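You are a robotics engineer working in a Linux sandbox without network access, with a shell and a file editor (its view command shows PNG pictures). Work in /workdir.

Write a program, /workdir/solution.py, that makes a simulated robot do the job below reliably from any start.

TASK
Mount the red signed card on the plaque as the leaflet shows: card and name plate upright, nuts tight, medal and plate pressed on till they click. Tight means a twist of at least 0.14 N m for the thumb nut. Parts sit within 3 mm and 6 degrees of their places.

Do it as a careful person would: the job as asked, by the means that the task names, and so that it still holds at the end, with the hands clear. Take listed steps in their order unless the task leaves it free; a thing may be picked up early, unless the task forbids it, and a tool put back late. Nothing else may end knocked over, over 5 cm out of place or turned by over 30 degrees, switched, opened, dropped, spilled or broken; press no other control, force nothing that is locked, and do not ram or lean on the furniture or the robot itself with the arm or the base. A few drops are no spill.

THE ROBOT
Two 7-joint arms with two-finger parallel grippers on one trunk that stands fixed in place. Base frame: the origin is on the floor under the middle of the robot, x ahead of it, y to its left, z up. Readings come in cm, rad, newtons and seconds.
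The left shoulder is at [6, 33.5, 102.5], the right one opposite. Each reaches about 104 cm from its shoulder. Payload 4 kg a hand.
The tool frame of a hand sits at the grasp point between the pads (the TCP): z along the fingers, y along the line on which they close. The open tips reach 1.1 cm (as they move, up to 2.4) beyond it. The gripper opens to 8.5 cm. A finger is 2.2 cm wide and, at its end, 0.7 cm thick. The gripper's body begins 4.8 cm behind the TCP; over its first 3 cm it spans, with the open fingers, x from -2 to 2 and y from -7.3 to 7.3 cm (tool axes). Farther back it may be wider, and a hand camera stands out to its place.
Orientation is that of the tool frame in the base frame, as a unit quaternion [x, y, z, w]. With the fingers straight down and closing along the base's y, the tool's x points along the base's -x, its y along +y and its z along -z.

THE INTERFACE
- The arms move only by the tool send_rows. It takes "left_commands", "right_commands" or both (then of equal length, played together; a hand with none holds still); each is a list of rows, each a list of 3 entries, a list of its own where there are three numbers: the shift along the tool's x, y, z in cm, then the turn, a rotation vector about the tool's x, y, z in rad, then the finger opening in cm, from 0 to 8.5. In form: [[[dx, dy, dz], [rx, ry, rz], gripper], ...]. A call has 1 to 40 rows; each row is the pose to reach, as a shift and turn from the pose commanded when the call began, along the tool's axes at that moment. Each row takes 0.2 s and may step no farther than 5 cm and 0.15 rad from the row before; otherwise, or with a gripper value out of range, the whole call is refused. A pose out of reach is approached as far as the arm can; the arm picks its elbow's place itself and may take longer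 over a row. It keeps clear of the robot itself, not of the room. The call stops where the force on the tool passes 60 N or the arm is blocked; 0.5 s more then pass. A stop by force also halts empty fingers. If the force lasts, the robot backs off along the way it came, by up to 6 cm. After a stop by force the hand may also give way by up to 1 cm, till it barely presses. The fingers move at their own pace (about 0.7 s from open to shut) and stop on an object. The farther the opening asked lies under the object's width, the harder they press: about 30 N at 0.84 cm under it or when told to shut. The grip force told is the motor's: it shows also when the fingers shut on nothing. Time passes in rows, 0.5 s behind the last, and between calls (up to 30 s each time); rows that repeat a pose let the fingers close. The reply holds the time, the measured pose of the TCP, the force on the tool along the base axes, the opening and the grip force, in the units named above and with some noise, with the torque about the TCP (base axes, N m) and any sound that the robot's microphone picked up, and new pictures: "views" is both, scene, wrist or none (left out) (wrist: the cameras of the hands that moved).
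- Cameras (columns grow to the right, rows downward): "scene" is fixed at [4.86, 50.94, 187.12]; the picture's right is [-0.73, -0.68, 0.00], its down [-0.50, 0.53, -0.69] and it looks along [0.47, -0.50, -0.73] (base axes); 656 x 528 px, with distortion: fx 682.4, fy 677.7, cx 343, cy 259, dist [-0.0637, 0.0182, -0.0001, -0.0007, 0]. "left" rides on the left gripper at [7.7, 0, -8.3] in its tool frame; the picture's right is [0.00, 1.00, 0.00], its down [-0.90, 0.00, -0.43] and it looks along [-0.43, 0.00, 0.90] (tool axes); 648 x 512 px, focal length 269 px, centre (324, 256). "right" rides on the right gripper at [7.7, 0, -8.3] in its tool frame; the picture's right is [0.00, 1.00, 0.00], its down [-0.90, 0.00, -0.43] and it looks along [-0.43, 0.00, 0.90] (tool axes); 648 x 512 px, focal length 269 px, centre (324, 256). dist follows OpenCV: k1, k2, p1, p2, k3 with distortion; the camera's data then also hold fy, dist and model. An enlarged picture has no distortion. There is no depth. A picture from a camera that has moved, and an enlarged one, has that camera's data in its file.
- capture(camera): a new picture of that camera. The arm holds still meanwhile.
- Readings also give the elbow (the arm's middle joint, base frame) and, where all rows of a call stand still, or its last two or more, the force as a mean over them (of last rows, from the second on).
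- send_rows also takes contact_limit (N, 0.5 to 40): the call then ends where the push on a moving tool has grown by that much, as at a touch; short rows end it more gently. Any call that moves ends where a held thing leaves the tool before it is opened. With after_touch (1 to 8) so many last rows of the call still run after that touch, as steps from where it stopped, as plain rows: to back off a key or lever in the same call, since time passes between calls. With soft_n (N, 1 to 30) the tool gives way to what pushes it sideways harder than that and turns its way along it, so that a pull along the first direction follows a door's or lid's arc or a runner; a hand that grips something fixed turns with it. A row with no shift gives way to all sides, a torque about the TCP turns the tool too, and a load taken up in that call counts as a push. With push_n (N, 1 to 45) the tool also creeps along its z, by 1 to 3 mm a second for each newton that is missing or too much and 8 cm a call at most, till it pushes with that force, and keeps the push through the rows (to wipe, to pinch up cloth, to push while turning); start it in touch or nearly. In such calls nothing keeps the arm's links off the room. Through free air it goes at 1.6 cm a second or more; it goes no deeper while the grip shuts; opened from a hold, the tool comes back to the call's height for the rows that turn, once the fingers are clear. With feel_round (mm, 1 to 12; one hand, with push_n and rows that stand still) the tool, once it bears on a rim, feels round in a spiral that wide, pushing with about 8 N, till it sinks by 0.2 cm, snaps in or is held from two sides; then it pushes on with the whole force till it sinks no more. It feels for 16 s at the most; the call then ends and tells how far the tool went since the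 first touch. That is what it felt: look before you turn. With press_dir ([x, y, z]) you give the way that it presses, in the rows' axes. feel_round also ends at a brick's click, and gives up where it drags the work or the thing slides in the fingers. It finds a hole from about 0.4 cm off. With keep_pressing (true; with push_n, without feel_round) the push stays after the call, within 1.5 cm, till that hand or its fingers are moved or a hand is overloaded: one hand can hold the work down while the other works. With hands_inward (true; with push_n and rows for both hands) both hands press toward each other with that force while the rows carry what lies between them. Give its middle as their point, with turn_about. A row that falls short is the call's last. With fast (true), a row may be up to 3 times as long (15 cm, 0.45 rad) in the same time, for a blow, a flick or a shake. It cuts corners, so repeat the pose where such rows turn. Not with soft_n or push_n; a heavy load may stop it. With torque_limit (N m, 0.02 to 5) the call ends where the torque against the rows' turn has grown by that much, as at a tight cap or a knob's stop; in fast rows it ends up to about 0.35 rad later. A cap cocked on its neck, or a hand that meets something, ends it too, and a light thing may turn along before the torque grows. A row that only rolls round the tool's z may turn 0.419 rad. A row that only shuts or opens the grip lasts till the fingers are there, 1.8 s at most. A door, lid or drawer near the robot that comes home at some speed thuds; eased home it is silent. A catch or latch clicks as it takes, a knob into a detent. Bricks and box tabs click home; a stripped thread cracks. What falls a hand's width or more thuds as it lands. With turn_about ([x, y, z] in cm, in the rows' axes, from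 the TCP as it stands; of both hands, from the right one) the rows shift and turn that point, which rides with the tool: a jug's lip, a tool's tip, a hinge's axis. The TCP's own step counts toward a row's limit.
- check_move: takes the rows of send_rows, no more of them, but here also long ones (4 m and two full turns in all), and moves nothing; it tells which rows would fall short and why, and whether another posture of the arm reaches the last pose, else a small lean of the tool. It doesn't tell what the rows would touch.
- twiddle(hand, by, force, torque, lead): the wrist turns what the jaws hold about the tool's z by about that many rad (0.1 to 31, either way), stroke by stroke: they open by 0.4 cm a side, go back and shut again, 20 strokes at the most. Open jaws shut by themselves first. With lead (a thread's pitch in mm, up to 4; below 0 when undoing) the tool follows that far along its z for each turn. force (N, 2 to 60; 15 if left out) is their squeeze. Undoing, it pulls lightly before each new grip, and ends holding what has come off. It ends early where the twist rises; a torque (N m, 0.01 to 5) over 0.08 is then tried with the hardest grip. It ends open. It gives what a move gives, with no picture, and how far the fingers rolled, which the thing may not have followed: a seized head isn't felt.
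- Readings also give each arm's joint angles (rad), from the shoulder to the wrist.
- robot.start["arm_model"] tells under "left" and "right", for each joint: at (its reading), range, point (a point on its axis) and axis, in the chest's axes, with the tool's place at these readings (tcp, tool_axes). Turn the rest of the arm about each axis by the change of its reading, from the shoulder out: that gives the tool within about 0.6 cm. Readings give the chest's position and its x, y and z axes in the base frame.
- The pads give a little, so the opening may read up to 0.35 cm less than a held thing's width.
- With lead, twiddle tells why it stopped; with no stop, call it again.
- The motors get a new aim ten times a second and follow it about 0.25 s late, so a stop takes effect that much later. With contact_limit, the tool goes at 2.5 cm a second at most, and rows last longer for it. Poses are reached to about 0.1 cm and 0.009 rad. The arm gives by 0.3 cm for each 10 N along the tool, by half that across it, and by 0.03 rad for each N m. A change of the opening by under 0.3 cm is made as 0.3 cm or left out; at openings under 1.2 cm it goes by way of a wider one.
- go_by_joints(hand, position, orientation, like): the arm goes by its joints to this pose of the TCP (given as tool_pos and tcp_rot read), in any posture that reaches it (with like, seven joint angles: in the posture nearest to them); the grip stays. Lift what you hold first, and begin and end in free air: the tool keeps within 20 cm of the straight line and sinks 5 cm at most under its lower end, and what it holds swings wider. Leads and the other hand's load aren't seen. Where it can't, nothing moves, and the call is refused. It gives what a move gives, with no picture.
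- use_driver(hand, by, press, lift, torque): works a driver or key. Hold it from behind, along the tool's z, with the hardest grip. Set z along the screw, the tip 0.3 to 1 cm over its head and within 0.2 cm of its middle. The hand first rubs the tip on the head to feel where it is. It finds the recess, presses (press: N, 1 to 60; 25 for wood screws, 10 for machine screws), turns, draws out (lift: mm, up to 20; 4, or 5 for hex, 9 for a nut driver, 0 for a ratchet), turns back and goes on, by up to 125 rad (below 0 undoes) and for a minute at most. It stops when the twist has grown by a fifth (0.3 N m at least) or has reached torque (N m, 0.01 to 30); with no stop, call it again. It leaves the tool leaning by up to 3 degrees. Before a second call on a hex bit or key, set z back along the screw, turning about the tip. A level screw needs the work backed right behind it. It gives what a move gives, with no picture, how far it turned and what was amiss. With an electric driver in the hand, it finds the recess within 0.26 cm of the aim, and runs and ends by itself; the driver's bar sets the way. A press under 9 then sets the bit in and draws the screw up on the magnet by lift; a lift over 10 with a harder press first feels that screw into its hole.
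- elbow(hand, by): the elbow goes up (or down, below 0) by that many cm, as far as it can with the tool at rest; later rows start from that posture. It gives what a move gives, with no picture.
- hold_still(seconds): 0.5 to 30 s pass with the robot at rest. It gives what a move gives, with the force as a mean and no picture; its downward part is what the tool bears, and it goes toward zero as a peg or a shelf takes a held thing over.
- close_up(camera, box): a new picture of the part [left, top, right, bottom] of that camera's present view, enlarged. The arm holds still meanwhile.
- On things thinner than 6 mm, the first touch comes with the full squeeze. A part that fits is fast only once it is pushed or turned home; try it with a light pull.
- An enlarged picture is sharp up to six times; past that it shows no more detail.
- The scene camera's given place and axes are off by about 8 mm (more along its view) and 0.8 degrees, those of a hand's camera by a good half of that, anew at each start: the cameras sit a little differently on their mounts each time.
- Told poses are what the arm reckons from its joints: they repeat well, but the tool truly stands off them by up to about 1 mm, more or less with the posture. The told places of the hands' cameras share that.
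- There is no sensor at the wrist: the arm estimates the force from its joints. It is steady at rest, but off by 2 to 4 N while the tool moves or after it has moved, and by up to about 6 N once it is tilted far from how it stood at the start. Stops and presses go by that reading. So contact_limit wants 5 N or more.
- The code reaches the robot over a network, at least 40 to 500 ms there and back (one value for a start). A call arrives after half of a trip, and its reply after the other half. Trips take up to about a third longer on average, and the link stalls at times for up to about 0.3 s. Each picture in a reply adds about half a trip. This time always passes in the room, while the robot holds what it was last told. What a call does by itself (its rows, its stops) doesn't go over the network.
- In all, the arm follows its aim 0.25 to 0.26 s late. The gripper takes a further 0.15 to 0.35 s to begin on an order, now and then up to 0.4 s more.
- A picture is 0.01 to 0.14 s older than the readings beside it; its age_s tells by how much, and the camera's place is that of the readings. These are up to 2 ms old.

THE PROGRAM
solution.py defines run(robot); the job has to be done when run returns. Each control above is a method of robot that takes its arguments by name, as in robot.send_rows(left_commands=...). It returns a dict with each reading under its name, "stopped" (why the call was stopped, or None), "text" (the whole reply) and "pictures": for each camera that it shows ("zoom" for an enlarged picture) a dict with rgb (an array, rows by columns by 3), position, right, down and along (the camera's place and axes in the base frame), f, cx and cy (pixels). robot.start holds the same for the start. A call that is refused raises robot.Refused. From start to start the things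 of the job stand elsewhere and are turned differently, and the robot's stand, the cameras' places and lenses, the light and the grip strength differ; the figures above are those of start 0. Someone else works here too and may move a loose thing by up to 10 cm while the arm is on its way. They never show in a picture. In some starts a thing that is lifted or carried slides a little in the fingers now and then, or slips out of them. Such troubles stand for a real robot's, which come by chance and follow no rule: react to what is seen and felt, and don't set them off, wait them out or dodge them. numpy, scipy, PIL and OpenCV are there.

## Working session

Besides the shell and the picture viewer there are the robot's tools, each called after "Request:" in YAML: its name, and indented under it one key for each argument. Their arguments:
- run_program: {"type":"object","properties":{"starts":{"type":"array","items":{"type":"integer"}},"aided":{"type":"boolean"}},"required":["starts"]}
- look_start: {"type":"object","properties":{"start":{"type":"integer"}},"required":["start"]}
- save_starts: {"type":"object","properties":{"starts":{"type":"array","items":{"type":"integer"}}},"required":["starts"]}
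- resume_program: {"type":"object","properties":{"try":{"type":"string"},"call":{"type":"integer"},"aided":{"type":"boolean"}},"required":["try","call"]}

Start 0 reads:
clock: 0.0
left_tool_pos: [34.27, 53.69, 119.34]
left_tcp_rot: [0.0, 1.0, 0.0, 0.0]
left_wrist_force: [0.0, 0.0, 0.0]
left_wrist_torque: [0.0, 0.0, 0.0]
left_opening: 8.52
left_grasp_force: 0.1
left_joint angles: [-0.056, 0.099, 0.674, 1.3, -0.063, 1.763, -2.426]
left_elbow: [10.5, 33.91, 144.3]
right_tool_pos: [33.47, -17.13, 121.37]
right_tcp_rot: [0.0, 1.0, 0.0, 0.0]
right_wrist_force: [0.0, 0.0, 0.0]
right_wrist_torque: [0.0, 0.0, 0.0]
right_opening: 8.52
right_grasp_force: 0.1
right_joint angles: [0.536, 0.03, 0.017, 1.29, 0.0, 1.82, 2.623]
right_elbow: [7.4, -32.79, 144.49]
chest position: [0.01, -0.0, 102.48]
chest axes: [[1.0, -0.0004, 0.0], [0.0004, 1.0, 0.0], [0.0, 0.0, 1.0]]
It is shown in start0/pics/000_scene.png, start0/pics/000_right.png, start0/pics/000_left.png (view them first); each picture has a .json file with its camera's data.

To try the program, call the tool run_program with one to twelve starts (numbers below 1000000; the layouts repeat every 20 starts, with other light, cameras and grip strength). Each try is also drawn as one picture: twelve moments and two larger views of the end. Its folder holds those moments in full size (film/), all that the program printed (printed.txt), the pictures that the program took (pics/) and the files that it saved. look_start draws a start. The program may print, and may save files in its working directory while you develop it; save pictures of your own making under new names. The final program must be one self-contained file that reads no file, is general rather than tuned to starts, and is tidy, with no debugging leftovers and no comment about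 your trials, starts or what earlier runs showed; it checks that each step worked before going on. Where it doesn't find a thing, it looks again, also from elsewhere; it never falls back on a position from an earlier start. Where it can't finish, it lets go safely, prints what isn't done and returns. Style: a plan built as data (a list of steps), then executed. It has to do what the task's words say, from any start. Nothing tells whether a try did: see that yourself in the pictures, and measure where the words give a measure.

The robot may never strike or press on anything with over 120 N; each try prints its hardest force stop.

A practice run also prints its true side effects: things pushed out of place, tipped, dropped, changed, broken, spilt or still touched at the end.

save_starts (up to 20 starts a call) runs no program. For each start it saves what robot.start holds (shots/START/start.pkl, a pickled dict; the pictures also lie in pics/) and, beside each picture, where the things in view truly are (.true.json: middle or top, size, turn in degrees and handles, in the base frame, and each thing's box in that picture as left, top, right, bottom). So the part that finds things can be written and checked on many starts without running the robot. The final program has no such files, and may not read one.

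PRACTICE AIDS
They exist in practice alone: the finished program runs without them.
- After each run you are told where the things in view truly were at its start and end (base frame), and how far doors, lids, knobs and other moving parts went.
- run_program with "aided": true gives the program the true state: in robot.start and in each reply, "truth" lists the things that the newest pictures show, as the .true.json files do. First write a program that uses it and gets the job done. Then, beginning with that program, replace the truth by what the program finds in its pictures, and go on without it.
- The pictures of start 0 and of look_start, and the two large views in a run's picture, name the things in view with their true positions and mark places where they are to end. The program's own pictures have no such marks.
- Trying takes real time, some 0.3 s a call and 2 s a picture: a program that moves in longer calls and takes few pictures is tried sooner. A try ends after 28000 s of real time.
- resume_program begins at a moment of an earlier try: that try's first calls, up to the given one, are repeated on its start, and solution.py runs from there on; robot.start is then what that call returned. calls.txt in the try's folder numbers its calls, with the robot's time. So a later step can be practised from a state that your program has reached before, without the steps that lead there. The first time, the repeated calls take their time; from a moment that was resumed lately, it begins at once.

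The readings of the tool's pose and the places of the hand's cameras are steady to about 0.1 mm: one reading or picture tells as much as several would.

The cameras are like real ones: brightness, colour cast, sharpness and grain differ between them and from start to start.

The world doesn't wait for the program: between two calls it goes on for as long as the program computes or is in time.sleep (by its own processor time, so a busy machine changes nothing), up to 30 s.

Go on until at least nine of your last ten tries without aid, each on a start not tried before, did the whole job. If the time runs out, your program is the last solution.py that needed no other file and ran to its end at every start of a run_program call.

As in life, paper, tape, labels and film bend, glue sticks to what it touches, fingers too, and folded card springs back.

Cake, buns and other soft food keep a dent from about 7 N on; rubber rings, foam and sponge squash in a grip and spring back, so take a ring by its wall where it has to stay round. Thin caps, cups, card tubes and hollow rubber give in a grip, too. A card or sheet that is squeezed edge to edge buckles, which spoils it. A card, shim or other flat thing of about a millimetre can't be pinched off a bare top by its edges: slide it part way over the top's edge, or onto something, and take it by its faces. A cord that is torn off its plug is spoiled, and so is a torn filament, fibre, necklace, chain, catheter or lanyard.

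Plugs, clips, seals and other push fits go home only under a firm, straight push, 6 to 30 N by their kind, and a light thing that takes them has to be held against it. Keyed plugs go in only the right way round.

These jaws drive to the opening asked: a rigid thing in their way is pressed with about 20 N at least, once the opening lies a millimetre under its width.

```bash
cd /workdir; ls -laR . | head -50; for f in start0/pics/*.json; do echo $f; cat $f; echo; done; nproc; free -g; python3 -V
```

```text
.:
total 16
drwxr-xr-x  4 agent agent 4096 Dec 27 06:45 .
drwxr-xr-x 22 root  root  4096 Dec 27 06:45 ..
drwxr-xr-x  2 agent agent 4096 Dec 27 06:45 pics
drwxr-xr-x  3 agent agent 4096 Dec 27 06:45 start0

./pics:
total 8
drwxr-xr-x 2 agent agent 4096 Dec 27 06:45 .
drwxr-xr-x 4 agent agent 4096 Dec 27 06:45 ..

./start0:
total 12
drwxr-xr-x 3 agent agent 4096 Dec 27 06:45 .
drwxr-xr-x 4 agent agent 4096 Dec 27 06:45 ..
drwxr-xr-x 2 agent agent 4096 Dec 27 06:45 pics

./start0/pics:
total 1392
drwxr-xr-x 2 agent agent   4096 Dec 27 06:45 .
drwxr-xr-x 3 agent agent   4096 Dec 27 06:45 ..
-rw-r--r-- 1 agent agent    191 Jan  1  1970 000_left.json
-rw-r--r-- 1 agent agent 461605 Jan  1  1970 000_left.png
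-rw-r--r-- 1 agent agent    193 Jan  1  1970 000_right.json
-rw-r--r-- 1 agent agent 488705 Jan  1  1970 000_right.png
-rw-r--r-- 1 agent agent    276 Jan  1  1970 000_scene.json
-rw-r--r-- 1 agent agent 449030 Jan  1  1970 000_scene.png
start0/pics/000_left.json
{"position": [26.62, 53.62, 127.71], "right": [0.0004, 1.0, 0.0012], "down": [0.9034, -0.0009, 0.429], "along": [0.429, 0.0009, -0.9034], "f": 268.6, "cx": 324.0, "cy": 256.0, "age_s": 0.051}
start0/pics/000_right.json
{"position": [25.76, -17.1, 129.76], "right": [0.0006, 1.0, 0.0009], "down": [0.9034, -0.0009, 0.4286], "along": [0.4286, 0.0005, -0.9034], "f": 268.6, "cx": 324.0, "cy": 256.0, "age_s": 0.052}
start0/pics/000_scene.json
{"position": [4.86, 50.94, 187.12], "right": [-0.7303, -0.6832, 0.0], "down": [-0.4955, 0.5297, -0.6884], "along": [0.4703, -0.5028, -0.7253], "f": 682.4, "cx": 343.0, "cy": 259.0, "fy": 677.7, "dist": [-0.0637, 0.0182, -0.0001, -0.0007, 0], "model": "radial", "age_s": 0.058}
2
               total        used        free      shared  buff/cache   available
Mem:               3           0           3           0           0           3
Swap:              0           0           0
Python 3.13.15
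```

View /workdir/start0/pics/000_scene.png

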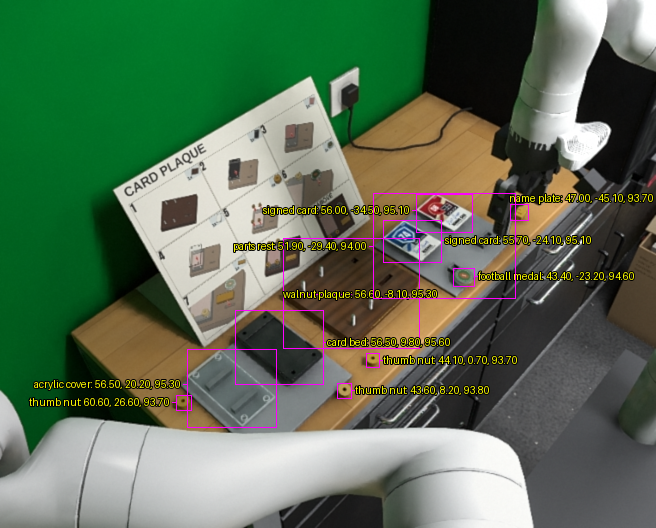

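View /workdir/start0/pics/000_right.png

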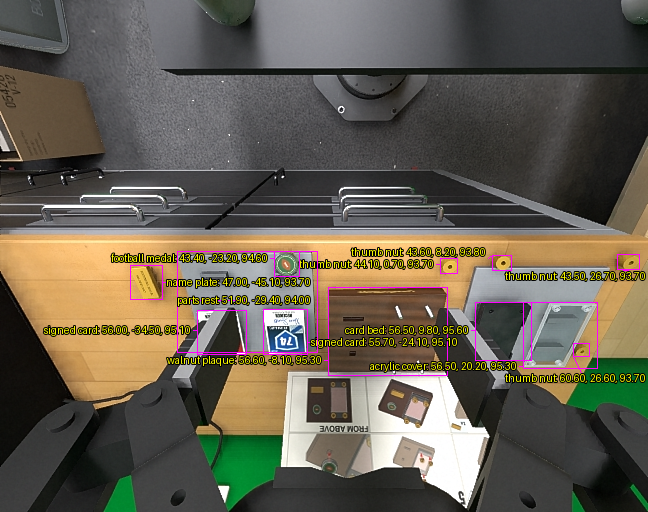

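View /workdir/start0/pics/000_left.png

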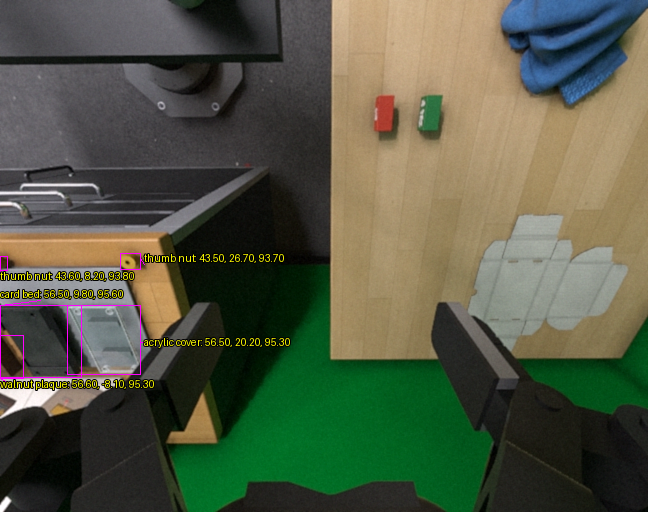

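Request:
save_starts:
  starts: [0,1,2,3,4,5,6,7,8,9,10,11,12,13,14,15,16,17,18,19]

```text
shots/0: start.pkl, pics/000_scene.true.json, pics/000_right.true.json, pics/000_left.true.json
shots/1: start.pkl, pics/000_scene.true.json, pics/000_right.true.json, pics/000_left.true.json
shots/2: start.pkl, pics/000_scene.true.json, pics/000_right.true.json, pics/000_left.true.json
shots/3: start.pkl, pics/000_scene.true.json, pics/000_right.true.json, pics/000_left.true.json
shots/4: start.pkl, pics/000_scene.true.json, pics/000_right.true.json, pics/000_left.true.json
shots/5: start.pkl, pics/000_scene.true.json, pics/000_right.true.json, pics/000_left.true.json
shots/6: start.pkl, pics/000_scene.true.json, pics/000_right.true.json, pics/000_left.true.json
shots/7: start.pkl, pics/000_scene.true.json, pics/000_right.true.json, pics/000_left.true.json
shots/8: start.pkl, pics/000_scene.true.json, pics/000_right.true.json, pics/000_left.true.json
shots/9: start.pkl, pics/000_scene.true.json, pics/000_right.true.json, pics/000_left.true.json
shots/10: start.pkl, pics/000_scene.true.json, pics/000_right.true.json, pics/000_left.true.json
shots/11: start.pkl, pics/000_scene.true.json, pics/000_right.true.json, pics/000_left.true.json
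shots/12: start.pkl, pics/000_scene.true.json, pics/000_right.true.json, pics/000_left.true.json
shots/13: start.pkl, pics/000_scene.true.json, pics/000_right.true.json, pics/000_left.true.json
shots/14: start.pkl, pics/000_scene.true.json, pics/000_right.true.json, pics/000_left.true.json
shots/15: start.pkl, pics/000_scene.true.json, pics/000_right.true.json, pics/000_left.true.json
shots/16: start.pkl, pics/000_scene.true.json, pics/000_right.true.json, pics/000_left.true.json
shots/17: start.pkl, pics/000_scene.true.json, pics/000_right.true.json, pics/000_left.true.json
shots/18: start.pkl, pics/000_scene.true.json, pics/000_right.true.json, pics/000_left.true.json
shots/19: start.pkl, pics/000_scene.true.json, pics/000_right.true.json, pics/000_left.true.json
```

```bash
cd /workdir; ls -R shots/0; cat shots/0/pics/000_scene.true.json; echo; python3 -c "
import pickle
d=pickle.load(open('shots/0/start.pkl','rb'))
for k,v in d.items():
    if k=='pictures':
        for c,p in v.items(): print(c,{a:(b if a!='rgb' else b.shape) for a,b in p.items()})
    else: print(k,':',v)
"; pip list 2>/dev/null
```

```text
shots/0:
pics
start.pkl

shots/0/pics:
000_left.json
000_left.png
000_left.true.json
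000_right.json
000_right.png
000_right.true.json
000_scene.json
000_scene.png
000_scene.true.json
{"time_s": 0.0, "things": [{"name": "walnut plaque", "centre": [56.6, -8.1, 95.3], "size": [18.0, 16.0, 4.7], "yaw": -89.0, "tilt": 0, "foot_top_z": [93.0, 97.7], "box": [283, 238, 419, 348]}, {"name": "card bed", "centre": [56.5, 9.8, 95.6], "size": [7.0, 13.2, 1.2], "yaw": -90.0, "tilt": 0, "foot_top_z": [95.0, 96.2], "box": [235, 310, 323, 384]}, {"name": "signed card", "centre": [56.0, -34.5, 95.1], "size": [6.4, 8.9, 0.3], "yaw": -89.0, "tilt": 0, "foot_top_z": [95.0, 95.3], "box": [416, 194, 472, 232]}, {"name": "acrylic cover", "centre": [56.5, 20.2, 95.3], "size": [7.0, 13.2, 0.6], "yaw": -90.0, "tilt": 0, "foot_top_z": [95.0, 95.6], "box": [187, 349, 276, 427]}, {"name": "thumb nut", "centre": [60.6, 26.6, 93.7], "size": [2.1, 2.1, 1.4], "yaw": 81.0, "tilt": 0, "foot_top_z": [93.0, 94.4], "box": [176, 395, 191, 410]}, {"name": "thumb nut", "centre": [43.5, 26.7, 93.7], "size": [2.1, 2.1, 1.4], "yaw": -90.0, "tilt": 0, "foot_top_z": [93.0, 94.4]}, {"name": "thumb nut", "centre": [43.6, 8.2, 93.8], "size": [2.1, 2.1, 1.4], "yaw": -44.0, "tilt": 15, "foot_top_z": [92.8, 94.9], "box": [337, 383, 351, 398]}, {"name": "thumb nut", "centre": [44.1, 0.7, 93.7], "size": [2.1, 2.1, 1.4], "yaw": -173.0, "tilt": 0, "foot_top_z": [93.0, 94.4], "box": [366, 353, 379, 367]}, {"name": "football medal", "centre": [43.4, -23.2, 94.6], "size": [3.6, 3.5, 1.5], "yaw": -150.0, "tilt": 9, "foot_top_z": [93.5, 95.7], "box": [453, 268, 474, 286]}, {"name": "name plate", "centre": [47.0, -45.1, 93.7], "size": [5.4, 2.6, 1.5], "yaw": 6.0, "tilt": 0, "foot_top_z": [93.0, 94.5], "box": [510, 204, 528, 220]}, {"name": "signed card", "centre": [55.7, -24.1, 95.1], "size": [6.4, 8.9, 0.3], "yaw":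 -89.0, "tilt": 0, "foot_top_z": [95.0, 95.3], "box": [383, 220, 441, 262]}, {"name": "parts rest", "centre": [51.9, -29.4, 94.0], "size": [20.0, 19.0, 2.0], "yaw": -89.0, "tilt": 0, "foot_top_z": [93.0, 95.0], "box": [373, 193, 515, 298]}]}
stopped : None
text : clock: 0.0
left_tool_pos: [34.27, 53.69, 119.34]
left_tcp_rot: [0.0, 1.0, 0.0, 0.0]
left_wrist_force: [0.0, 0.0, 0.0]
left_wrist_torque: [0.0, 0.0, 0.0]
left_opening: 8.52
left_grasp_force: 0.1
left_joint angles: [-0.056, 0.099, 0.674, 1.3, -0.063, 1.763, -2.426]
left_elbow: [10.5, 33.91, 144.3]
right_tool_pos: [33.47, -17.13, 121.37]
right_tcp_rot: [0.0, 1.0, 0.0, 0.0]
right_wrist_force: [0.0, 0.0, 0.0]
right_wrist_torque: [0.0, 0.0, 0.0]
right_opening: 8.52
right_grasp_force: 0.1
right_joint angles: [0.536, 0.03, 0.017, 1.29, 0.0, 1.82, 2.623]
right_elbow: [7.4, -32.79, 144.49]
chest position: [0.01, -0.0, 102.48]
chest axes: [[1.0, -0.0004, 0.0], [0.0004, 1.0, 0.0], [0.0, 0.0, 1.0]]
clock : 0.0
left_tool_pos : [34.27, 53.69, 119.34]
left_tcp_rot : [0.0, 1.0, 0.0, 0.0]
left_wrist_force : [0.0, 0.0, 0.0]
left_wrist_torque : [0.0, 0.0, 0.0]
left_opening : 8.52
left_grasp_force : 0.1
left_joint angles : [-0.056, 0.099, 0.674, 1.3, -0.063, 1.763, -2.426]
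left_elbow : [10.5, 33.91, 144.3]
right_tool_pos : [33.47, -17.13, 121.37]
right_tcp_rot : [0.0, 1.0, 0.0, 0.0]
right_wrist_force : [0.0, 0.0, 0.0]
right_wrist_torque : [0.0, 0.0, 0.0]
right_opening : 8.52
right_grasp_force : 0.1
right_joint angles : [0.536, 0.03, 0.017, 1.29, 0.0, 1.82, 2.623]
right_elbow : [7.4, -32.79, 144.49]
chest position : [0.01, -0.0, 102.48]
chest axes : [[1.0, -0.0004, 0.0], [0.0004, 1.0, 0.0], [0.0, 0.0, 1.0]]
scene {'position': array([  4.86,  50.94, 187.12]), 'right': array([-0.7303, -0.6832,  0.    ]), 'down': array([-0.4955,  0.5297, -0.6884]), 'along': array([ 0.4703, -0.5028, -0.7253]), 'f': 682.4, 'cx': 343.0, 'cy': 259.0, 'fy': 677.7, 'dist': array([-0.0637,  0.0182, -0.0001, -0.0007,  0.    ]), 'model': 'radial', 'age_s': 0.058, 'rgb': (528, 656, 3)}
right {'position': array([ 25.76, -17.1 , 129.76]), 'right': array([6.e-04, 1.e+00, 9.e-04]), 'down': array([ 9.034e-01, -9.000e-04,  4.286e-01]), 'along': array([ 4.286e-01,  5.000e-04, -9.034e-01]), 'f': 268.6, 'cx': 324.0, 'cy': 256.0, 'age_s': 0.052, 'rgb': (512, 648, 3)}
left {'position': array([ 26.62,  53.62, 127.71]), 'right': array([4.0e-04, 1.0e+00, 1.2e-03]), 'down': array([ 9.034e-01, -9.000e-04,  4.290e-01]), 'along': array([ 4.290e-01,  9.000e-04, -9.034e-01]), 'f': 268.6, 'cx': 324.0, 'cy': 256.0, 'age_s': 0.051, 'rgb': (512, 648, 3)}
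arm_model : {'left': {'at': [-0.05585, 0.09931, 0.6744, 1.29992, -0.06248, 1.76331, -2.42601], 'range': [[-3.05433, 3.05433], [-2.19911, 2.19911], [-3.05433, 3.05433], [0.03491, 2.53073], [-3.05433, 3.05433], [-2.04204, 2.04204], [-3.05433, 3.05433]], 'point': [[6.0, 33.0, -12.84], [5.97, 33.54, 0.0], [8.02, 34.29, 20.93], [10.52, 33.93, 41.83], [26.38, 46.88, 45.78], [34.24, 53.69, 47.81], [34.25, 53.69, 31.07]], 'axis': [[0.0, 0.0, -1.0], [-0.0559, 0.9984, 0.0], [0.099, 0.0055, 0.9951], [-0.664, 0.7451, 0.0619], [0.7406, 0.6441, 0.1916], [-0.6563, 0.7545, 0.0006], [-0.0002, 0.0006, -1.0]], 'slides': [False, False, False, False, False, False, False], 'tcp': [34.25, 53.7, 16.86], 'tool_axes': [[-1.0, -0.0003, 0.0002], [-0.0003, 1.0, 0.0006], [-0.0002, 0.0006, -1.0]]}, 'right': {'at': [0.53651, 0.03019, 0.01763, 1.2905, -0.0007, 1.82108, 2.62236], 'range': [[-3.05433, 3.05433], [-2.19911, 2.19911], [-3.05433, 3.05433], [0.03491, 2.53073], [-3.05433, 3.05433], [-2.04204, 2.04204], [-3.05433, 3.05433]], 'point': [[6.0, -33.0, -12.84], [6.27, -33.46, 0.0], [7.15, -33.68, 21.03], [7.38, -32.81, 42.06], [24.6, -22.24, 47.21], [33.5, -17.13, 49.83], [33.49, -17.11, 33.09]], 'axis': [[0.0, 0.0, 1.0], [-0.5111, 0.8595, 0.0], [-0.026, -0.0155, -0.9995], [-0.4959, 0.8684, -0.0005], [-0.8413, -0.4806, -0.2474], [-0.496, 0.8683, 0.0002], [0.0003, -0.0001, 1.0]], 'slides': [False, False, False, False, False, False, False], 'tcp': [33.48, -17.11, 18.88], 'tool_axes': [[-1.0, 0.0002, 0.0003], [0.0002, 1.0, 0.0001], [-0.0003, 0.0001, -1.0]]}}
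```

```bash
cd /workdir; python3 -c "
import json,pickle
for s in range(20):
    d=pickle.load(open(f'shots/{s}/start.pkl','rb'))
    print('== ',s,d['left_tool_pos'],d['right_tool_pos'],d['chest position'],d['pictures']['scene']['position'])
    t=json.load(open(f'shots/{s}/pics/000_scene.true.json'))
    for x in t['things']: print('   ',x['name'].ljust(16),x['centre'],x['size'],x['yaw'],x['tilt'],x['foot_top_z'],'' if 'box' in x else 'nobox', {k:v for k,v in x.items() if k not in ('name','centre','size','yaw','tilt','foot_top_z','box')} or '')
"; python3 -c "import cv2,scipy,numpy,PIL;print(cv2.__version__,scipy.__version__,numpy.__version__)"
```

```text
==  0 [34.27, 53.69, 119.34] [33.47, -17.13, 121.37] [0.01, -0.0, 102.48] [  4.86  50.94 187.12]
    walnut plaque    [56.6, -8.1, 95.3] [18.0, 16.0, 4.7] -89.0 0 [93.0, 97.7]  
    card bed         [56.5, 9.8, 95.6] [7.0, 13.2, 1.2] -90.0 0 [95.0, 96.2]  
    signed card      [56.0, -34.5, 95.1] [6.4, 8.9, 0.3] -89.0 0 [95.0, 95.3]  
    acrylic cover    [56.5, 20.2, 95.3] [7.0, 13.2, 0.6] -90.0 0 [95.0, 95.6]  
    thumb nut        [60.6, 26.6, 93.7] [2.1, 2.1, 1.4] 81.0 0 [93.0, 94.4]  
    thumb nut        [43.5, 26.7, 93.7] [2.1, 2.1, 1.4] -90.0 0 [93.0, 94.4] nobox 
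    thumb nut        [43.6, 8.2, 93.8] [2.1, 2.1, 1.4] -44.0 15 [92.8, 94.9]  
    thumb nut        [44.1, 0.7, 93.7] [2.1, 2.1, 1.4] -173.0 0 [93.0, 94.4]  
    football medal   [43.4, -23.2, 94.6] [3.6, 3.5, 1.5] -150.0 9 [93.5, 95.7]  
    name plate       [47.0, -45.1, 93.7] [5.4, 2.6, 1.5] 6.0 0 [93.0, 94.5]  
    signed card      [55.7, -24.1, 95.1] [6.4, 8.9, 0.3] -89.0 0 [95.0, 95.3]  
    parts rest       [51.9, -29.4, 94.0] [20.0, 19.0, 2.0] -89.0 0 [93.0, 95.0]  
==  1 [45.86, 3.92, 115.06] [31.15, -33.81, 123.15] [-0.01, 0.0, 102.48] [-15.73  35.26 167.41]
    walnut plaque    [39.6, -13.8, 95.3] [18.0, 16.0, 4.7] -97.0 0 [93.0, 97.7]  
    card bed         [41.5, 4.8, 95.6] [7.0, 13.2, 1.2] -90.0 0 [95.0, 96.2]  
    signed card      [41.9, -40.7, 95.1] [6.4, 8.9, 0.3] -90.0 0 [95.0, 95.3]  
    acrylic cover    [41.5, 15.2, 95.3] [7.0, 13.2, 0.6] -90.0 0 [95.0, 95.6]  
    thumb nut        [28.8, 17.1, 93.9] [2.1, 2.1, 1.4] -145.0 50 [92.4, 95.4]  
    thumb nut        [31.6, -0.9, 93.9] [2.1, 2.1, 1.4] 92.0 16 [92.9, 94.8]  
    thumb nut        [31.6, 7.5, 94.5] [2.1, 2.1, 1.4] -90.0 0 [93.8, 95.2]  
    thumb nut        [28.0, 11.7, 93.7] [2.1, 2.1, 1.4] 121.0 0 [93.0, 94.4]  
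    football medal   [32.0, -30.3, 94.8] [3.6, 3.5, 1.5] -90.0 0 [94.1, 95.6]  
    name plate       [40.7, -49.3, 93.7] [5.4, 2.6, 1.5] 30.0 0 [93.0, 94.5]  
    card plaque leaflet [60.7, -4.7, 106.3] [42.0, 19.3, 26.5] -91.0 0 [93.0, 119.5]  
    parts rest       [39.1, 10.0, 94.0] [20.0, 19.0, 2.0] -90.0 0 [93.0, 95.0]  
    signed card      [41.8, -30.3, 95.1] [6.4, 8.9, 0.3] -90.0 0 [95.0, 95.3]  
    parts rest       [37.8, -35.5, 94.0] [20.0, 19.0, 2.0] -90.0 0 [93.0, 95.0]  
4.12.0 1.16.1 2.3.5Traceback (most recent call last):
  File "<string>", line 7, in <module>
    for x in t['things']: print('   ',x['name'].ljust(16),x['centre'],x['size'],x['yaw'],x['tilt'],x['foot_top_z'],'' if 'box' in x else 'nobox', {k:v for k,v in x.items() if k not in ('name','centre','size','yaw','tilt','foot_top_z','box')} or '')
                                                                      ~^^^^^^^^
KeyError: 'size'
```

```bash
cd /workdir; mkdir -p tmp; python3 -c "
import pickle,cv2,numpy as np
for g in range(0,20,6):
    ims=[]
    for s in range(g,min(g+6,20)):
        d=pickle.load(open(f'shots/{s}/start.pkl','rb'))
        im=d['pictures']['scene']['rgb'][:,:,::-1].copy()
        im=cv2.resize(im,(656,528))
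        cv2.putText(im,str(s),(10,30),0,1,(0,255,255),2)
        ims.append(im)
    while len(ims)<6: ims.append(ims[0]*0)
    cv2.imwrite(f'tmp/sc{g}.png',np.vstack([np.hstack(ims[:3]),np.hstack(ims[3:])]))
"
```

```text
(no output)
```

```bash
cd /workdir; python3 -c "
import json,pickle
for s in range(1,20):
    d=pickle.load(open(f'shots/{s}/start.pkl','rb'))
    print('== ',s,d['left_tool_pos'],d['right_tool_pos'],d['pictures']['scene']['position'])
    seen={}
    for c in ('scene','left','right'):
      t=json.load(open(f'shots/{s}/pics/000_{c}.true.json'))
      for x in t['things']: seen[(x['name'],tuple(x.get('centre',[0])))]=x
    for k in sorted(seen):
        x=seen[k]
        if 'size' not in x: print('   ',x); continue
        print('   ',x['name'][:9].ljust(9),*x['centre'],'|',int(x['yaw']),x['tilt'], x['foot_top_z'][0])
"
```

```text
==  1 [45.86, 3.92, 115.06] [31.15, -33.81, 123.15] [-15.73  35.26 167.41]
    acrylic c 41.5 15.2 95.3 | -90 0 95.0
    card bed  41.5 4.8 95.6 | -90 0 95.0
    card plaq 60.7 -4.7 106.3 | -91 0 93.0
    football  32.0 -30.3 94.8 | -90 0 94.1
    light ten 71.8 -45.0 106.0 | -90 90 104.0
    name plat 40.7 -49.3 93.7 | 30 0 93.0
    parts res 37.8 -35.5 94.0 | -90 0 93.0
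    parts res 39.1 10.0 94.0 | -90 0 93.0
    signed ca 41.8 -30.3 95.1 | -90 0 95.0
    signed ca 41.9 -40.7 95.1 | -90 0 95.0
    {'name': 'third cabinet shallow drawer', 'centre': [41.3, -10.7, 81.3], 'handles': [[23.2, -10.7, 82.8]], 'moves': 'slides', 'axis': [-1.0, 0.0, 0.0], 'now': 0.0, 'shut_open': [0.0, 32.0], 'box': [279, 125, 633, 148]}
    thumb nut 28.0 11.7 93.7 | 121 0 93.0
    thumb nut 28.8 17.1 93.9 | -145 50 92.4
    thumb nut 31.6 -0.9 93.9 | 92 16 92.9
    thumb nut 31.6 7.5 94.5 | -90 0 93.8
    walnut pl 39.6 -13.8 95.3 | -97 0 93.0
==  2 [36.81, 7.66, 115.18] [37.14, -27.08, 118.08] [ 19.11  71.62 135.74]
    acrylic c 51.5 20.2 95.3 | -90 0 95.0
    card bed  51.5 9.8 95.6 | -90 0 95.0
    card plaq 70.9 4.8 106.3 | -90 0 93.0
    football  41.0 -33.7 94.6 | 65 26 93.2
    name plat 39.1 -44.3 93.7 | -22 0 93.0
    parts res 47.8 -33.0 94.0 | -95 0 93.0
    parts res 49.1 15.0 94.0 | -90 0 93.0
    signed ca 51.3 -38.5 95.1 | -95 0 95.0
    signed ca 52.2 -28.1 95.1 | -95 0 95.0
    {'name': 'third cabinet shallow drawer', 'centre': [51.3, -5.7, 81.3], 'handles': [[33.2, -5.7, 82.8]], 'moves': 'slides', 'axis': [-1.0, 0.0, 0.0], 'now': 0.0, 'shut_open': [0.0, 32.0], 'box': [256, 154, 648, 182]}
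    thumb nut 38.2 16.6 93.7 | 119 0 93.0
    thumb nut 38.2 25.2 93.7 | -2 0 93.0
    thumb nut 38.4 8.5 94.0 | -90 90 92.6
    thumb nut 41.8 26.9 94.0 | 0 90 92.6
    walnut pl 49.7 -8.5 95.3 | -99 0 93.0
==  3 [36.52, 8.95, 115.23] [38.73, -24.68, 115.17] [  7.02  81.35 173.2 ]
    acrylic c 62.1 11.7 95.3 | -94 0 95.0
    card bed  61.4 1.3 95.6 | -94 0 95.0
    football  49.2 -33.1 94.5 | -141 0 93.8
    name plat 49.4 -40.3 94.5 | 102 0 93.8
    parts res 57.4 -40.2 94.0 | -88 0 93.0
    parts res 59.3 6.7 94.0 | -94 0 93.0
    signed ca 61.2 -34.9 95.1 | -88 0 95.0
    signed ca 61.7 -45.3 95.1 | -88 0 95.0
    {'name': 'third cabinet shallow drawer', 'centre': [61.3, -10.7, 81.3], 'handles': [[43.2, -10.7, 82.8]], 'moves': 'slides', 'axis': [-1.0, 0.0, 0.0], 'now': 0.0, 'shut_open': [0.0, 32.0], 'box': [204, 210, 631, 241]}
    thumb nut 46.0 -1.0 93.7 | 107 180 93.0
    thumb nut 48.8 14.8 94.0 | 96 90 92.6
    thumb nut 51.7 4.7 94.5 | -94 0 93.8
    thumb nut 56.2 22.5 93.7 | 7 0 93.0
    walnut pl 58.9 -14.7 95.3 | -174 0 93.0
==  4 [32.84, 18.31, 120.66] [42.93, -16.47, 115.11] [  1.84  45.3  223.57]
    acrylic c 46.5 35.2 95.3 | -90 0 95.0
    card bed  46.5 24.8 95.6 | -90 0 95.0
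    card plaq 66.2 12.2 106.3 | -89 0 93.0
    football  38.1 -29.1 93.7 | 2 0 93.0
    {'name': 'light tent cord', 'centre': [68.0, -35.0, 94.6], 'corners': [[62.5, -52.6, 95.0], [75.8, -24.7, 97.3], [73.7, -25.2, 93.4], [62.5, -52.6, 95.0]], 'top_z': 103.0, 'box': [60, 333, 274, 460]}
    light ten 76.8 -25.0 106.0 | -90 90 104.0
    name plat 38.3 -16.1 94.5 | -21 0 93.8
    parts res 44.0 -15.8 94.0 | -91 0 93.0
    parts res 44.1 30.0 94.0 | -90 0 93.0
    signed ca 47.9 -21.1 95.1 | -91 0 95.0
    signed ca 48.0 -10.7 95.1 | -91 0 95.0
    thumb nut 33.1 25.2 93.7 | 167 0 93.0
    thumb nut 33.1 41.3 93.7 | 83 0 93.0
    thumb nut 35.8 18.3 93.7 | -81 0 93.0
    thumb nut 46.9 41.9 93.7 | -8 0 93.0
    walnut pl 43.8 5.6 95.3 | -86 0 93.0
==  5 [32.45, 19.1, 118.87] [35.45, -12.56, 115.09] [  6.67  88.41 129.78]
    acrylic c 46.5 35.2 95.3 | -90 0 95.0
    card bed  46.5 24.8 95.6 | -90 0 95.0
    card plaq 66.1 9.8 106.3 | -89 0 93.0
    football  57.1 -22.2 93.7 | 173 0 93.0
    light ten 76.8 -25.0 106.0 | -90 90 104.0
    name plat 33.7 -20.0 94.5 | -166 0 93.8
    parts res 42.8 -17.6 94.0 | -87 0 93.0
    parts res 44.1 30.0 94.0 | -90 0 93.0
    signed ca 46.5 -12.2 95.1 | -87 0 95.0
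    signed ca 47.1 -22.6 95.1 | -87 0 95.0
    {'name': 'third cabinet shallow drawer', 'centre': [46.3, 9.3, 81.3], 'handles': [[28.2, 9.3, 82.8]], 'moves': 'slides', 'axis': [-1.0, 0.0, 0.0], 'now': 0.0, 'shut_open': [0.0, 32.0], 'box': [250, 129, 648, 159]}
    thumb nut 33.7 26.6 93.8 | -28 18 92.8
    thumb nut 35.8 38.7 94.5 | 74 0 93.8
    thumb nut 36.6 22.5 94.5 | -90 0 93.8
    thumb nut 46.1 41.7 93.7 | -109 0 93.0
    walnut pl 44.8 7.1 95.3 | -89 0 93.0
==  6 [36.48, 9.17, 115.13] [32.74, -18.56, 120.88] [  5.72 -78.94 154.12]
    acrylic c 46.7 27.5 95.3 | -89 0 95.0
    card bed  47.0 17.1 95.6 | -89 0 95.0
    card plaq 67.0 3.3 106.3 | -90 0 93.0
    football  52.9 -37.6 93.7 | -115 0 93.0
    name plat 43.7 -39.5 93.7 | -82 0 93.0
    parts res 44.4 22.2 94.0 | -89 0 93.0
    parts res 45.1 -25.0 94.0 | -90 0 93.0
    signed ca 49.0 -30.2 95.1 | -90 0 95.0
    signed ca 49.1 -19.8 95.1 | -90 0 95.0
    {'name': 'third cabinet shallow drawer', 'centre': [46.3, -0.7, 81.3], 'handles': [[28.2, -0.7, 82.8]], 'moves': 'slides', 'axis': [-1.0, 0.0, 0.0], 'now': 0.0, 'shut_open': [0.0, 32.0], 'box': [232, 143, 646, 169]}
    {'name': 'third cabinet tool drawer', 'centre': [46.1, -0.7, 72.9], 'handles': [[28.2, -0.7, 74.5]], 'moves': 'slides', 'axis': [-1.0, 0.0, 0.0], 'now': 0.0, 'shut_open': [0.0, 32.0], 'box': [246, 141, 598, 163]}
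    thumb nut 33.3 29.3 93.7 | -80 0 93.0
    thumb nut 36.9 24.5 94.5 | -89 0 93.8
    thumb nut 37.0 19.5 94.5 | -89 0 93.8
    thumb nut 37.1 14.5 94.5 | -89 0 93.8
    walnut pl 44.1 -3.7 95.3 | -91 0 93.0
==  7 [32.64, 18.66, 120.49] [42.84, -16.75, 115.13] [ -7.08  78.56 139.3 ]
    acrylic c 51.5 35.2 95.3 | -90 0 95.0
    card bed  51.5 24.8 95.6 | -90 0 95.0
    card plaq 70.6 9.8 106.3 | -89 0 93.0
    football  39.2 -31.9 93.8 | -135 3 92.9
    {'name': 'light tent cord', 'centre': [73.1, -35.0, 94.6], 'corners': [[67.5, -52.6, 95.0], [80.8, -24.6, 97.3], [78.7, -25.2, 93.4], [67.5, -52.6, 95.0]], 'top_z': 103.0, 'box': [78, 365, 277, 427]}
    light ten 81.8 -25.0 106.0 | -90 90 104.0
    name plat 38.7 -23.5 94.3 | 6 23 92.5
    parts res 49.0 -20.4 94.0 | -89 0 93.0
    parts res 49.1 30.0 94.0 | -90 0 93.0
    signed ca 52.9 -15.1 95.1 | -89 0 95.0
    signed ca 53.1 -25.5 95.1 | -89 0 95.0
    thumb nut 39.2 41.6 93.7 | 171 0 93.0
    thumb nut 41.6 27.5 94.5 | -90 0 93.8
    thumb nut 42.3 20.5 94.5 | 74 0 93.8
    thumb nut 56.4 41.9 93.7 | 164 0 93.0
    walnut pl 50.3 6.9 95.3 | -92 0 93.0
==  8 [36.94, 7.11, 115.12] [40.72, -21.31, 115.13] [ 14.55  70.54 153.1 ]
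    acrylic c 41.6 25.0 95.3 | -89 0 95.0
    card bed  41.7 14.6 95.6 | -89 0 95.0
    card plaq 61.0 1.0 106.3 | -90 0 93.0
    football  31.1 -39.5 93.7 | 61 0 93.0
    light ten 71.8 -35.0 106.0 | -90 90 104.0
    name plat 52.7 -25.1 93.7 | 100 0 93.0
    parts res 39.1 -26.0 94.0 | -90 0 93.0
    parts res 39.3 19.8 94.0 | -89 0 93.0
    signed ca 43.1 -31.2 95.1 | -90 0 95.0
    signed ca 43.1 -20.8 95.1 | -90 0 95.0
    {'name': 'third cabinet shallow drawer', 'centre': [41.3, -0.7, 81.3], 'handles': [[23.2, -0.7, 82.8]], 'moves': 'slides', 'axis': [-1.0, 0.0, 0.0], 'now': 0.0, 'shut_open': [0.0, 32.0], 'box': [421, 35, 561, 42]}
    thumb nut 28.2 17.8 94.0 | -89 90 92.6
    thumb nut 31.8 22.2 94.5 | -89 0 93.8
    thumb nut 31.9 12.2 94.5 | -89 0 93.8
    thumb nut 41.1 31.9 93.7 | 166 0 93.0
    walnut pl 40.2 -3.0 95.3 | -96 0 93.0
==  9 [45.95, 0.49, 115.07] [44.33, -44.45, 115.15] [ 15.48 -24.44 197.93]
    acrylic c 51.5 15.2 95.3 | -90 0 95.0
    card bed  51.5 4.8 95.6 | -90 0 95.0
    card plaq 71.0 -9.0 106.3 | -90 0 93.0
    football  44.3 -50.6 93.7 | 0 0 93.0
    {'name': 'light tent cord', 'centre': [73.1, -55.0, 94.6], 'corners': [[67.5, -72.6, 95.0], [80.8, -44.6, 97.3], [78.7, -45.2, 93.4], [67.5, -72.6, 95.0]], 'top_z': 103.0, 'box': [130, 353, 326, 457]}
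    name plat 43.8 -34.2 94.5 | -16 0 93.8
    parts res 48.9 -35.2 94.0 | -95 0 93.0
    parts res 49.1 10.0 94.0 | -90 0 93.0
    signed ca 52.4 -40.8 95.1 | -95 0 95.0
    signed ca 53.4 -30.4 95.1 | -95 0 95.0
    {'name': 'third cabinet shallow drawer', 'centre': [51.3, -10.7, 81.3], 'handles': [[33.2, -10.7, 82.8]], 'moves': 'slides', 'axis': [-1.0, 0.0, 0.0], 'now': 0.0, 'shut_open': [0.0, 32.0], 'box': [509, 97, 648, 120]}
    thumb nut 40.8 8.1 94.5 | 21 0 93.8
    thumb nut 42.1 1.8 94.5 | 127 0 93.8
    thumb nut 55.0 -1.4 93.7 | 164 0 93.0
    thumb nut 58.0 21.8 93.7 | -45 0 93.0
    walnut pl 48.6 -13.7 95.3 | -91 0 93.0
==  10 [32.66, 18.69, 120.15] [26.37, -61.5, 115.23] [ 20.22  61.07 181.62]
    acrylic c 55.7 34.0 95.3 | -86 0 95.0
    card bed  56.4 23.6 95.6 | -86 0 95.0
    football  66.6 -20.9 93.7 | -35 0 93.0
    {'name': 'light tent button', 'centre': [34.7, -58.5, 113.0], 'handles': [[34.5, -58.5, 113.0]], 'moves': 'slides', 'axis': [1.0, 0.0, 0.0], 'now': -0.0, 'shut_open': [0.0, 0.2], 'box': [351, 393, 391, 430]}
    name plat 58.6 -30.6 93.7 | -140 0 93.0
    parts res 53.6 28.6 94.0 | -86 0 93.0
    signed ca 56.7 -23.1 95.1 | -88 0 95.0
    thumb nut 42.6 31.4 94.0 | -75 90 92.6
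    thumb nut 46.3 25.7 94.5 | -86 0 93.8
    thumb nut 46.6 20.7 94.5 | -86 0 93.8
    thumb nut 63.6 41.8 93.7 | -75 0 93.0
    walnut pl 55.3 6.0 95.3 | 96 0 93.0
==  11 [35.66, 11.76, 118.49] [35.87, -11.25, 115.08] [  2.4   -0.16 148.91]
    acrylic c 46.5 30.2 95.3 | -90 0 95.0
    card bed  46.5 19.8 95.6 | -90 0 95.0
    card plaq 66.0 6.0 106.3 | -90 0 93.0
    football  47.2 -34.5 93.7 | -77 0 93.0
    name plat 40.3 -35.3 93.7 | 42 0 93.0
    parts res 42.5 -20.4 94.0 | -91 0 93.0
    parts res 44.1 25.0 94.0 | -90 0 93.0
    signed ca 46.4 -25.7 95.1 | -91 0 95.0
    signed ca 46.6 -15.3 95.1 | -91 0 95.0
    {'name': 'third cabinet shallow drawer', 'centre': [46.3, 4.3, 81.3], 'handles': [[28.2, 4.3, 82.8]], 'moves': 'slides', 'axis': [-1.0, 0.0, 0.0], 'now': 0.0, 'shut_open': [0.0, 32.0], 'box': [217, 119, 648, 148]}
    thumb nut 33.1 16.6 93.7 | 82 0 93.0
    thumb nut 34.8 23.9 94.5 | -19 0 93.8
    thumb nut 38.1 36.9 93.7 | -121 0 93.0
    thumb nut 57.9 36.2 93.7 | 151 0 93.0
    walnut pl 45.7 3.1 95.3 | -86 0 93.0
==  12 [45.54, 6.13, 115.21] [33.53, -17.02, 121.49] [ -36.24 -108.11  135.32]
    acrylic c 41.5 20.2 95.3 | -90 0 95.0
    card bed  41.5 9.8 95.6 | -90 0 95.0
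    card plaq 60.8 -4.3 106.3 | -88 0 93.0
    football  28.3 -22.0 94.5 | 73 0 93.8
    name plat 52.3 -38.4 93.7 | 73 0 93.0
    parts res 37.0 -29.9 94.0 | -89 0 93.0
    parts res 39.1 15.0 94.0 | -90 0 93.0
    signed ca 40.9 -24.6 95.1 | -89 0 95.0
    signed ca 41.1 -35.0 95.1 | -89 0 95.0
    {'name': 'third cabinet shallow drawer', 'centre': [41.3, -5.7, 81.3], 'handles': [[23.2, -5.7, 82.8]], 'moves': 'slides', 'axis': [-1.0, 0.0, 0.0], 'now': 0.0, 'shut_open': [0.0, 32.0], 'box': [341, 108, 457, 130]}
    {'name': 'third cabinet tool drawer', 'centre': [41.1, -5.7, 72.9], 'handles': [[23.2, -5.7, 74.5]], 'moves': 'slides', 'axis': [-1.0, 0.0, 0.0], 'now': 0.0, 'shut_open': [0.0, 32.0], 'box': [338, 113, 437, 130]}
    thumb nut 28.8 10.3 93.9 | -18 18 92.8
    thumb nut 31.0 24.7 94.5 | 152 0 93.8
    thumb nut 32.2 19.6 94.5 | 12 0 93.8
    thumb nut 52.1 21.9 93.7 | -156 0 93.0
    walnut pl 38.9 -7.0 95.3 | -4 0 93.0
==  13 [35.95, 11.11, 115.1] [35.43, -12.69, 115.1] [ 15.06 -71.22 161.92]
    acrylic c 51.5 25.2 95.3 | -90 0 95.0
    card bed  51.5 14.8 95.6 | -90 0 95.0
    card plaq 70.8 0.9 106.3 | -90 0 93.0
    football  41.2 -24.9 94.5 | 148 0 93.8
    name plat 61.9 -34.5 93.7 | 99 0 93.0
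    parts res 47.5 -27.2 94.0 | -91 0 93.0
    parts res 49.1 20.0 94.0 | -90 0 93.0
    signed ca 51.4 -32.5 95.1 | -91 0 95.0
    signed ca 51.6 -22.1 95.1 | -91 0 95.0
    {'name': 'third cabinet shallow drawer', 'centre': [51.3, -0.7, 81.3], 'handles': [[33.2, -0.7, 82.8]], 'moves': 'slides', 'axis': [-1.0, 0.0, 0.0], 'now': 0.0, 'shut_open': [0.0, 32.0], 'box': [183, 167, 634, 197]}
    thumb nut 38.2 21.9 93.7 | 174 0 93.0
    thumb nut 38.7 29.9 93.8 | -78 16 92.8
    thumb nut 41.6 12.5 94.5 | -90 0 93.8
    thumb nut 41.6 22.5 94.5 | -90 0 93.8
    walnut pl 50.0 -2.2 95.3 | -95 0 93.0
==  14 [36.37, 9.63, 115.21] [32.19, -19.42, 121.12] [  8.77  61.52 171.33]
    acrylic c 41.5 30.2 95.3 | -90 0 95.0
    card bed  41.5 19.8 95.6 | -90 0 95.0
    card plaq 61.7 6.7 106.3 | -91 0 93.0
    football  45.8 -35.7 93.7 | -49 0 93.0
    name plat 35.0 -32.8 93.8 | -173 34 92.4
    parts res 39.1 25.0 94.0 | -90 0 93.0
    parts res 39.7 -21.4 94.0 | -90 0 93.0
    signed ca 43.6 -16.1 95.1 | -90 0 95.0
    signed ca 43.7 -26.5 95.1 | -90 0 95.0
    {'name': 'third cabinet shallow drawer', 'centre': [41.3, 4.3, 81.3], 'handles': [[23.2, 4.3, 82.8]], 'moves': 'slides', 'axis': [-1.0, 0.0, 0.0], 'now': 0.0, 'shut_open': [0.0, 32.0], 'box': [405, 114, 537, 138]}
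    {'name': 'third cabinet tool drawer', 'centre': [41.1, 4.3, 72.9], 'handles': [[23.2, 4.3, 74.5]], 'moves': 'slides', 'axis': [-1.0, 0.0, 0.0], 'now': 0.0, 'shut_open': [0.0, 32.0], 'box': [288, 117, 616, 138]}
    thumb nut 30.6 13.6 93.7 | -21 0 93.0
    thumb nut 30.7 31.7 94.5 | -90 0 93.8
    thumb nut 41.4 36.9 93.7 | 8 0 93.0
    thumb nut 45.4 11.5 93.7 | 90 0 93.0
    walnut pl 36.5 0.3 95.3 | -3 0 93.0
==  15 [33.1, 55.21, 115.07] [42.55, -17.5, 115.1] [  9.41  93.35 202.98]
    acrylic c 61.5 25.2 95.3 | -90 0 95.0
    card bed  61.5 14.8 95.6 | -90 0 95.0
    card plaq 80.1 -0.8 106.3 | -89 0 93.0
    football  50.2 -22.0 94.6 | -99 11 93.5
    name plat 63.0 -41.0 93.7 | -36 0 93.0
    parts res 58.5 -26.1 94.0 | -90 0 93.0
    signed ca 62.4 -20.9 95.1 | -90 0 95.0
    signed ca 62.5 -31.3 95.1 | -90 0 95.0
    {'name': 'third cabinet shallow drawer', 'centre': [61.3, -0.7, 81.3], 'handles': [[43.2, -0.7, 82.8]], 'moves': 'slides', 'axis': [-1.0, 0.0, 0.0], 'now': 0.0, 'shut_open': [0.0, 32.0], 'box': [220, 188, 648, 219]}
    thumb nut 48.7 10.6 93.9 | -83 17 92.8
    thumb nut 50.7 24.2 94.5 | -63 0 93.8
    thumb nut 51.2 31.6 93.7 | 55 0 93.0
    thumb nut 56.0 8.5 93.7 | 81 0 93.0
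    walnut pl 58.6 -4.5 95.3 | -91 0 93.0
==  16 [33.82, 16.6, 122.84] [42.81, -16.82, 115.14] [ 21.74  73.51 159.53]
    acrylic c 51.5 30.2 95.3 | -90 0 95.0
    card bed  51.5 19.8 95.6 | -90 0 95.0
    card plaq 71.0 6.0 106.3 | -90 0 93.0
    football  39.6 -18.3 94.5 | -134 0 93.8
    light ten 81.8 -30.0 106.0 | -90 90 104.0
    name plat 39.2 -32.9 94.6 | 4 7 93.6
    parts res 48.7 -25.1 94.0 | -92 0 93.0
    parts res 49.1 25.0 94.0 | -90 0 93.0
    signed ca 52.4 -30.5 95.1 | -92 0 95.0
    signed ca 52.9 -20.1 95.1 | -92 0 95.0
    {'name': 'third cabinet shallow drawer', 'centre': [51.3, 4.3, 81.3], 'handles': [[33.2, 4.3, 82.8]], 'moves': 'slides', 'axis': [-1.0, 0.0, 0.0], 'now': 0.0, 'shut_open': [0.0, 32.0], 'box': [410, 105, 545, 131]}
    thumb nut 38.2 31.1 94.0 | -81 90 92.6
    thumb nut 41.6 17.5 94.5 | -90 0 93.8
    thumb nut 46.5 36.8 93.7 | -84 0 93.0
    thumb nut 53.7 36.8 93.7 | 147 0 93.0
    walnut pl 51.4 3.8 95.3 | -93 0 93.0
==  17 [40.52, 21.71, 115.24] [35.58, -12.17, 117.21] [ 12.7   70.79 161.89]
    acrylic c 40.0 29.1 95.3 | -92 0 95.0
    card bed  39.6 18.7 95.6 | -92 0 95.0
    card plaq 60.9 4.3 106.3 | -92 0 93.0
    football  29.0 -13.2 93.8 | -67 4 92.9
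    light ten 71.8 -30.0 106.0 | -90 90 104.0
    name plat 30.9 -33.1 94.2 | 152 28 92.4
    parts res 37.4 24.0 94.0 | -92 0 93.0
    parts res 39.2 -22.5 94.0 | -92 0 93.0
    signed ca 43.0 -27.9 95.1 | -92 0 95.0
    signed ca 43.4 -17.5 95.1 | -92 0 95.0
    {'name': 'third cabinet shallow drawer', 'centre': [41.3, 4.3, 81.3], 'handles': [[23.2, 4.3, 82.8]], 'moves': 'slides', 'axis': [-1.0, 0.0, 0.0], 'now': 0.0, 'shut_open': [0.0, 32.0], 'box': [379, 83, 512, 103]}
    thumb nut 30.0 26.8 94.5 | -92 0 93.8
    thumb nut 30.2 31.8 94.5 | -92 0 93.8
    thumb nut 36.4 36.7 93.7 | 120 0 93.0
    thumb nut 55.3 31.0 93.7 | 69 0 93.0
    walnut pl 38.5 2.4 95.3 | 173 0 93.0
==  18 [36.8, 7.8, 115.18] [31.36, -20.84, 122.41] [  6.85 -83.98 142.36]
    acrylic c 51.5 20.2 95.3 | -90 0 95.0
    card bed  51.5 9.8 95.6 | -90 0 95.0
    card plaq 71.0 -6.2 106.3 | -92 0 93.0
    football  38.5 -26.8 93.8 | 21 26 92.4
    name plat 55.7 -43.8 93.8 | -137 34 92.4
    parts res 49.1 -31.5 94.0 | -87 0 93.0
    parts res 49.1 15.0 94.0 | -90 0 93.0
    signed ca 52.8 -26.1 95.1 | -87 0 95.0
    signed ca 53.4 -36.5 95.1 | -87 0 95.0
    {'name': 'third cabinet shallow drawer', 'centre': [51.3, -5.7, 81.3], 'handles': [[33.2, -5.7, 82.8]], 'moves': 'slides', 'axis': [-1.0, 0.0, 0.0], 'now': 0.0, 'shut_open': [0.0, 32.0], 'box': [227, 185, 594, 211]}
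    thumb nut 41.1 15.5 94.5 | 108 0 93.8
    thumb nut 41.6 26.9 93.7 | 16 0 93.0
    thumb nut 41.7 11.5 94.5 | -8 0 93.8
    thumb nut 46.1 3.6 93.7 | 96 0 93.0
    walnut pl 46.3 -9.8 95.3 | 86 0 93.0
==  19 [34.88, 14.18, 122.07] [34.9, -14.04, 120.9] [ 13.57 -66.53 161.13]
    acrylic c 56.9 30.3 95.3 | -90 0 95.0
    card bed  56.9 19.9 95.6 | -90 0 95.0
    football  50.2 -15.5 94.6 | -145 26 93.2
    name plat 58.8 -35.1 93.7 | 135 0 93.0
    parts res 54.1 -21.0 94.0 | -90 0 93.0
    parts res 54.5 25.1 94.0 | -90 0 93.0
    signed ca 58.1 -26.2 95.1 | -90 0 95.0
    signed ca 58.1 -15.8 95.1 | -90 0 95.0
    thumb nut 43.1 14.4 93.7 | 74 0 93.0
    thumb nut 43.1 24.1 93.7 | -117 0 93.0
    thumb nut 43.5 36.2 93.7 | -84 0 93.0
    thumb nut 47.0 32.6 94.5 | -90 0 93.8
    walnut pl 52.3 0.6 95.3 | -93 0 93.0
```

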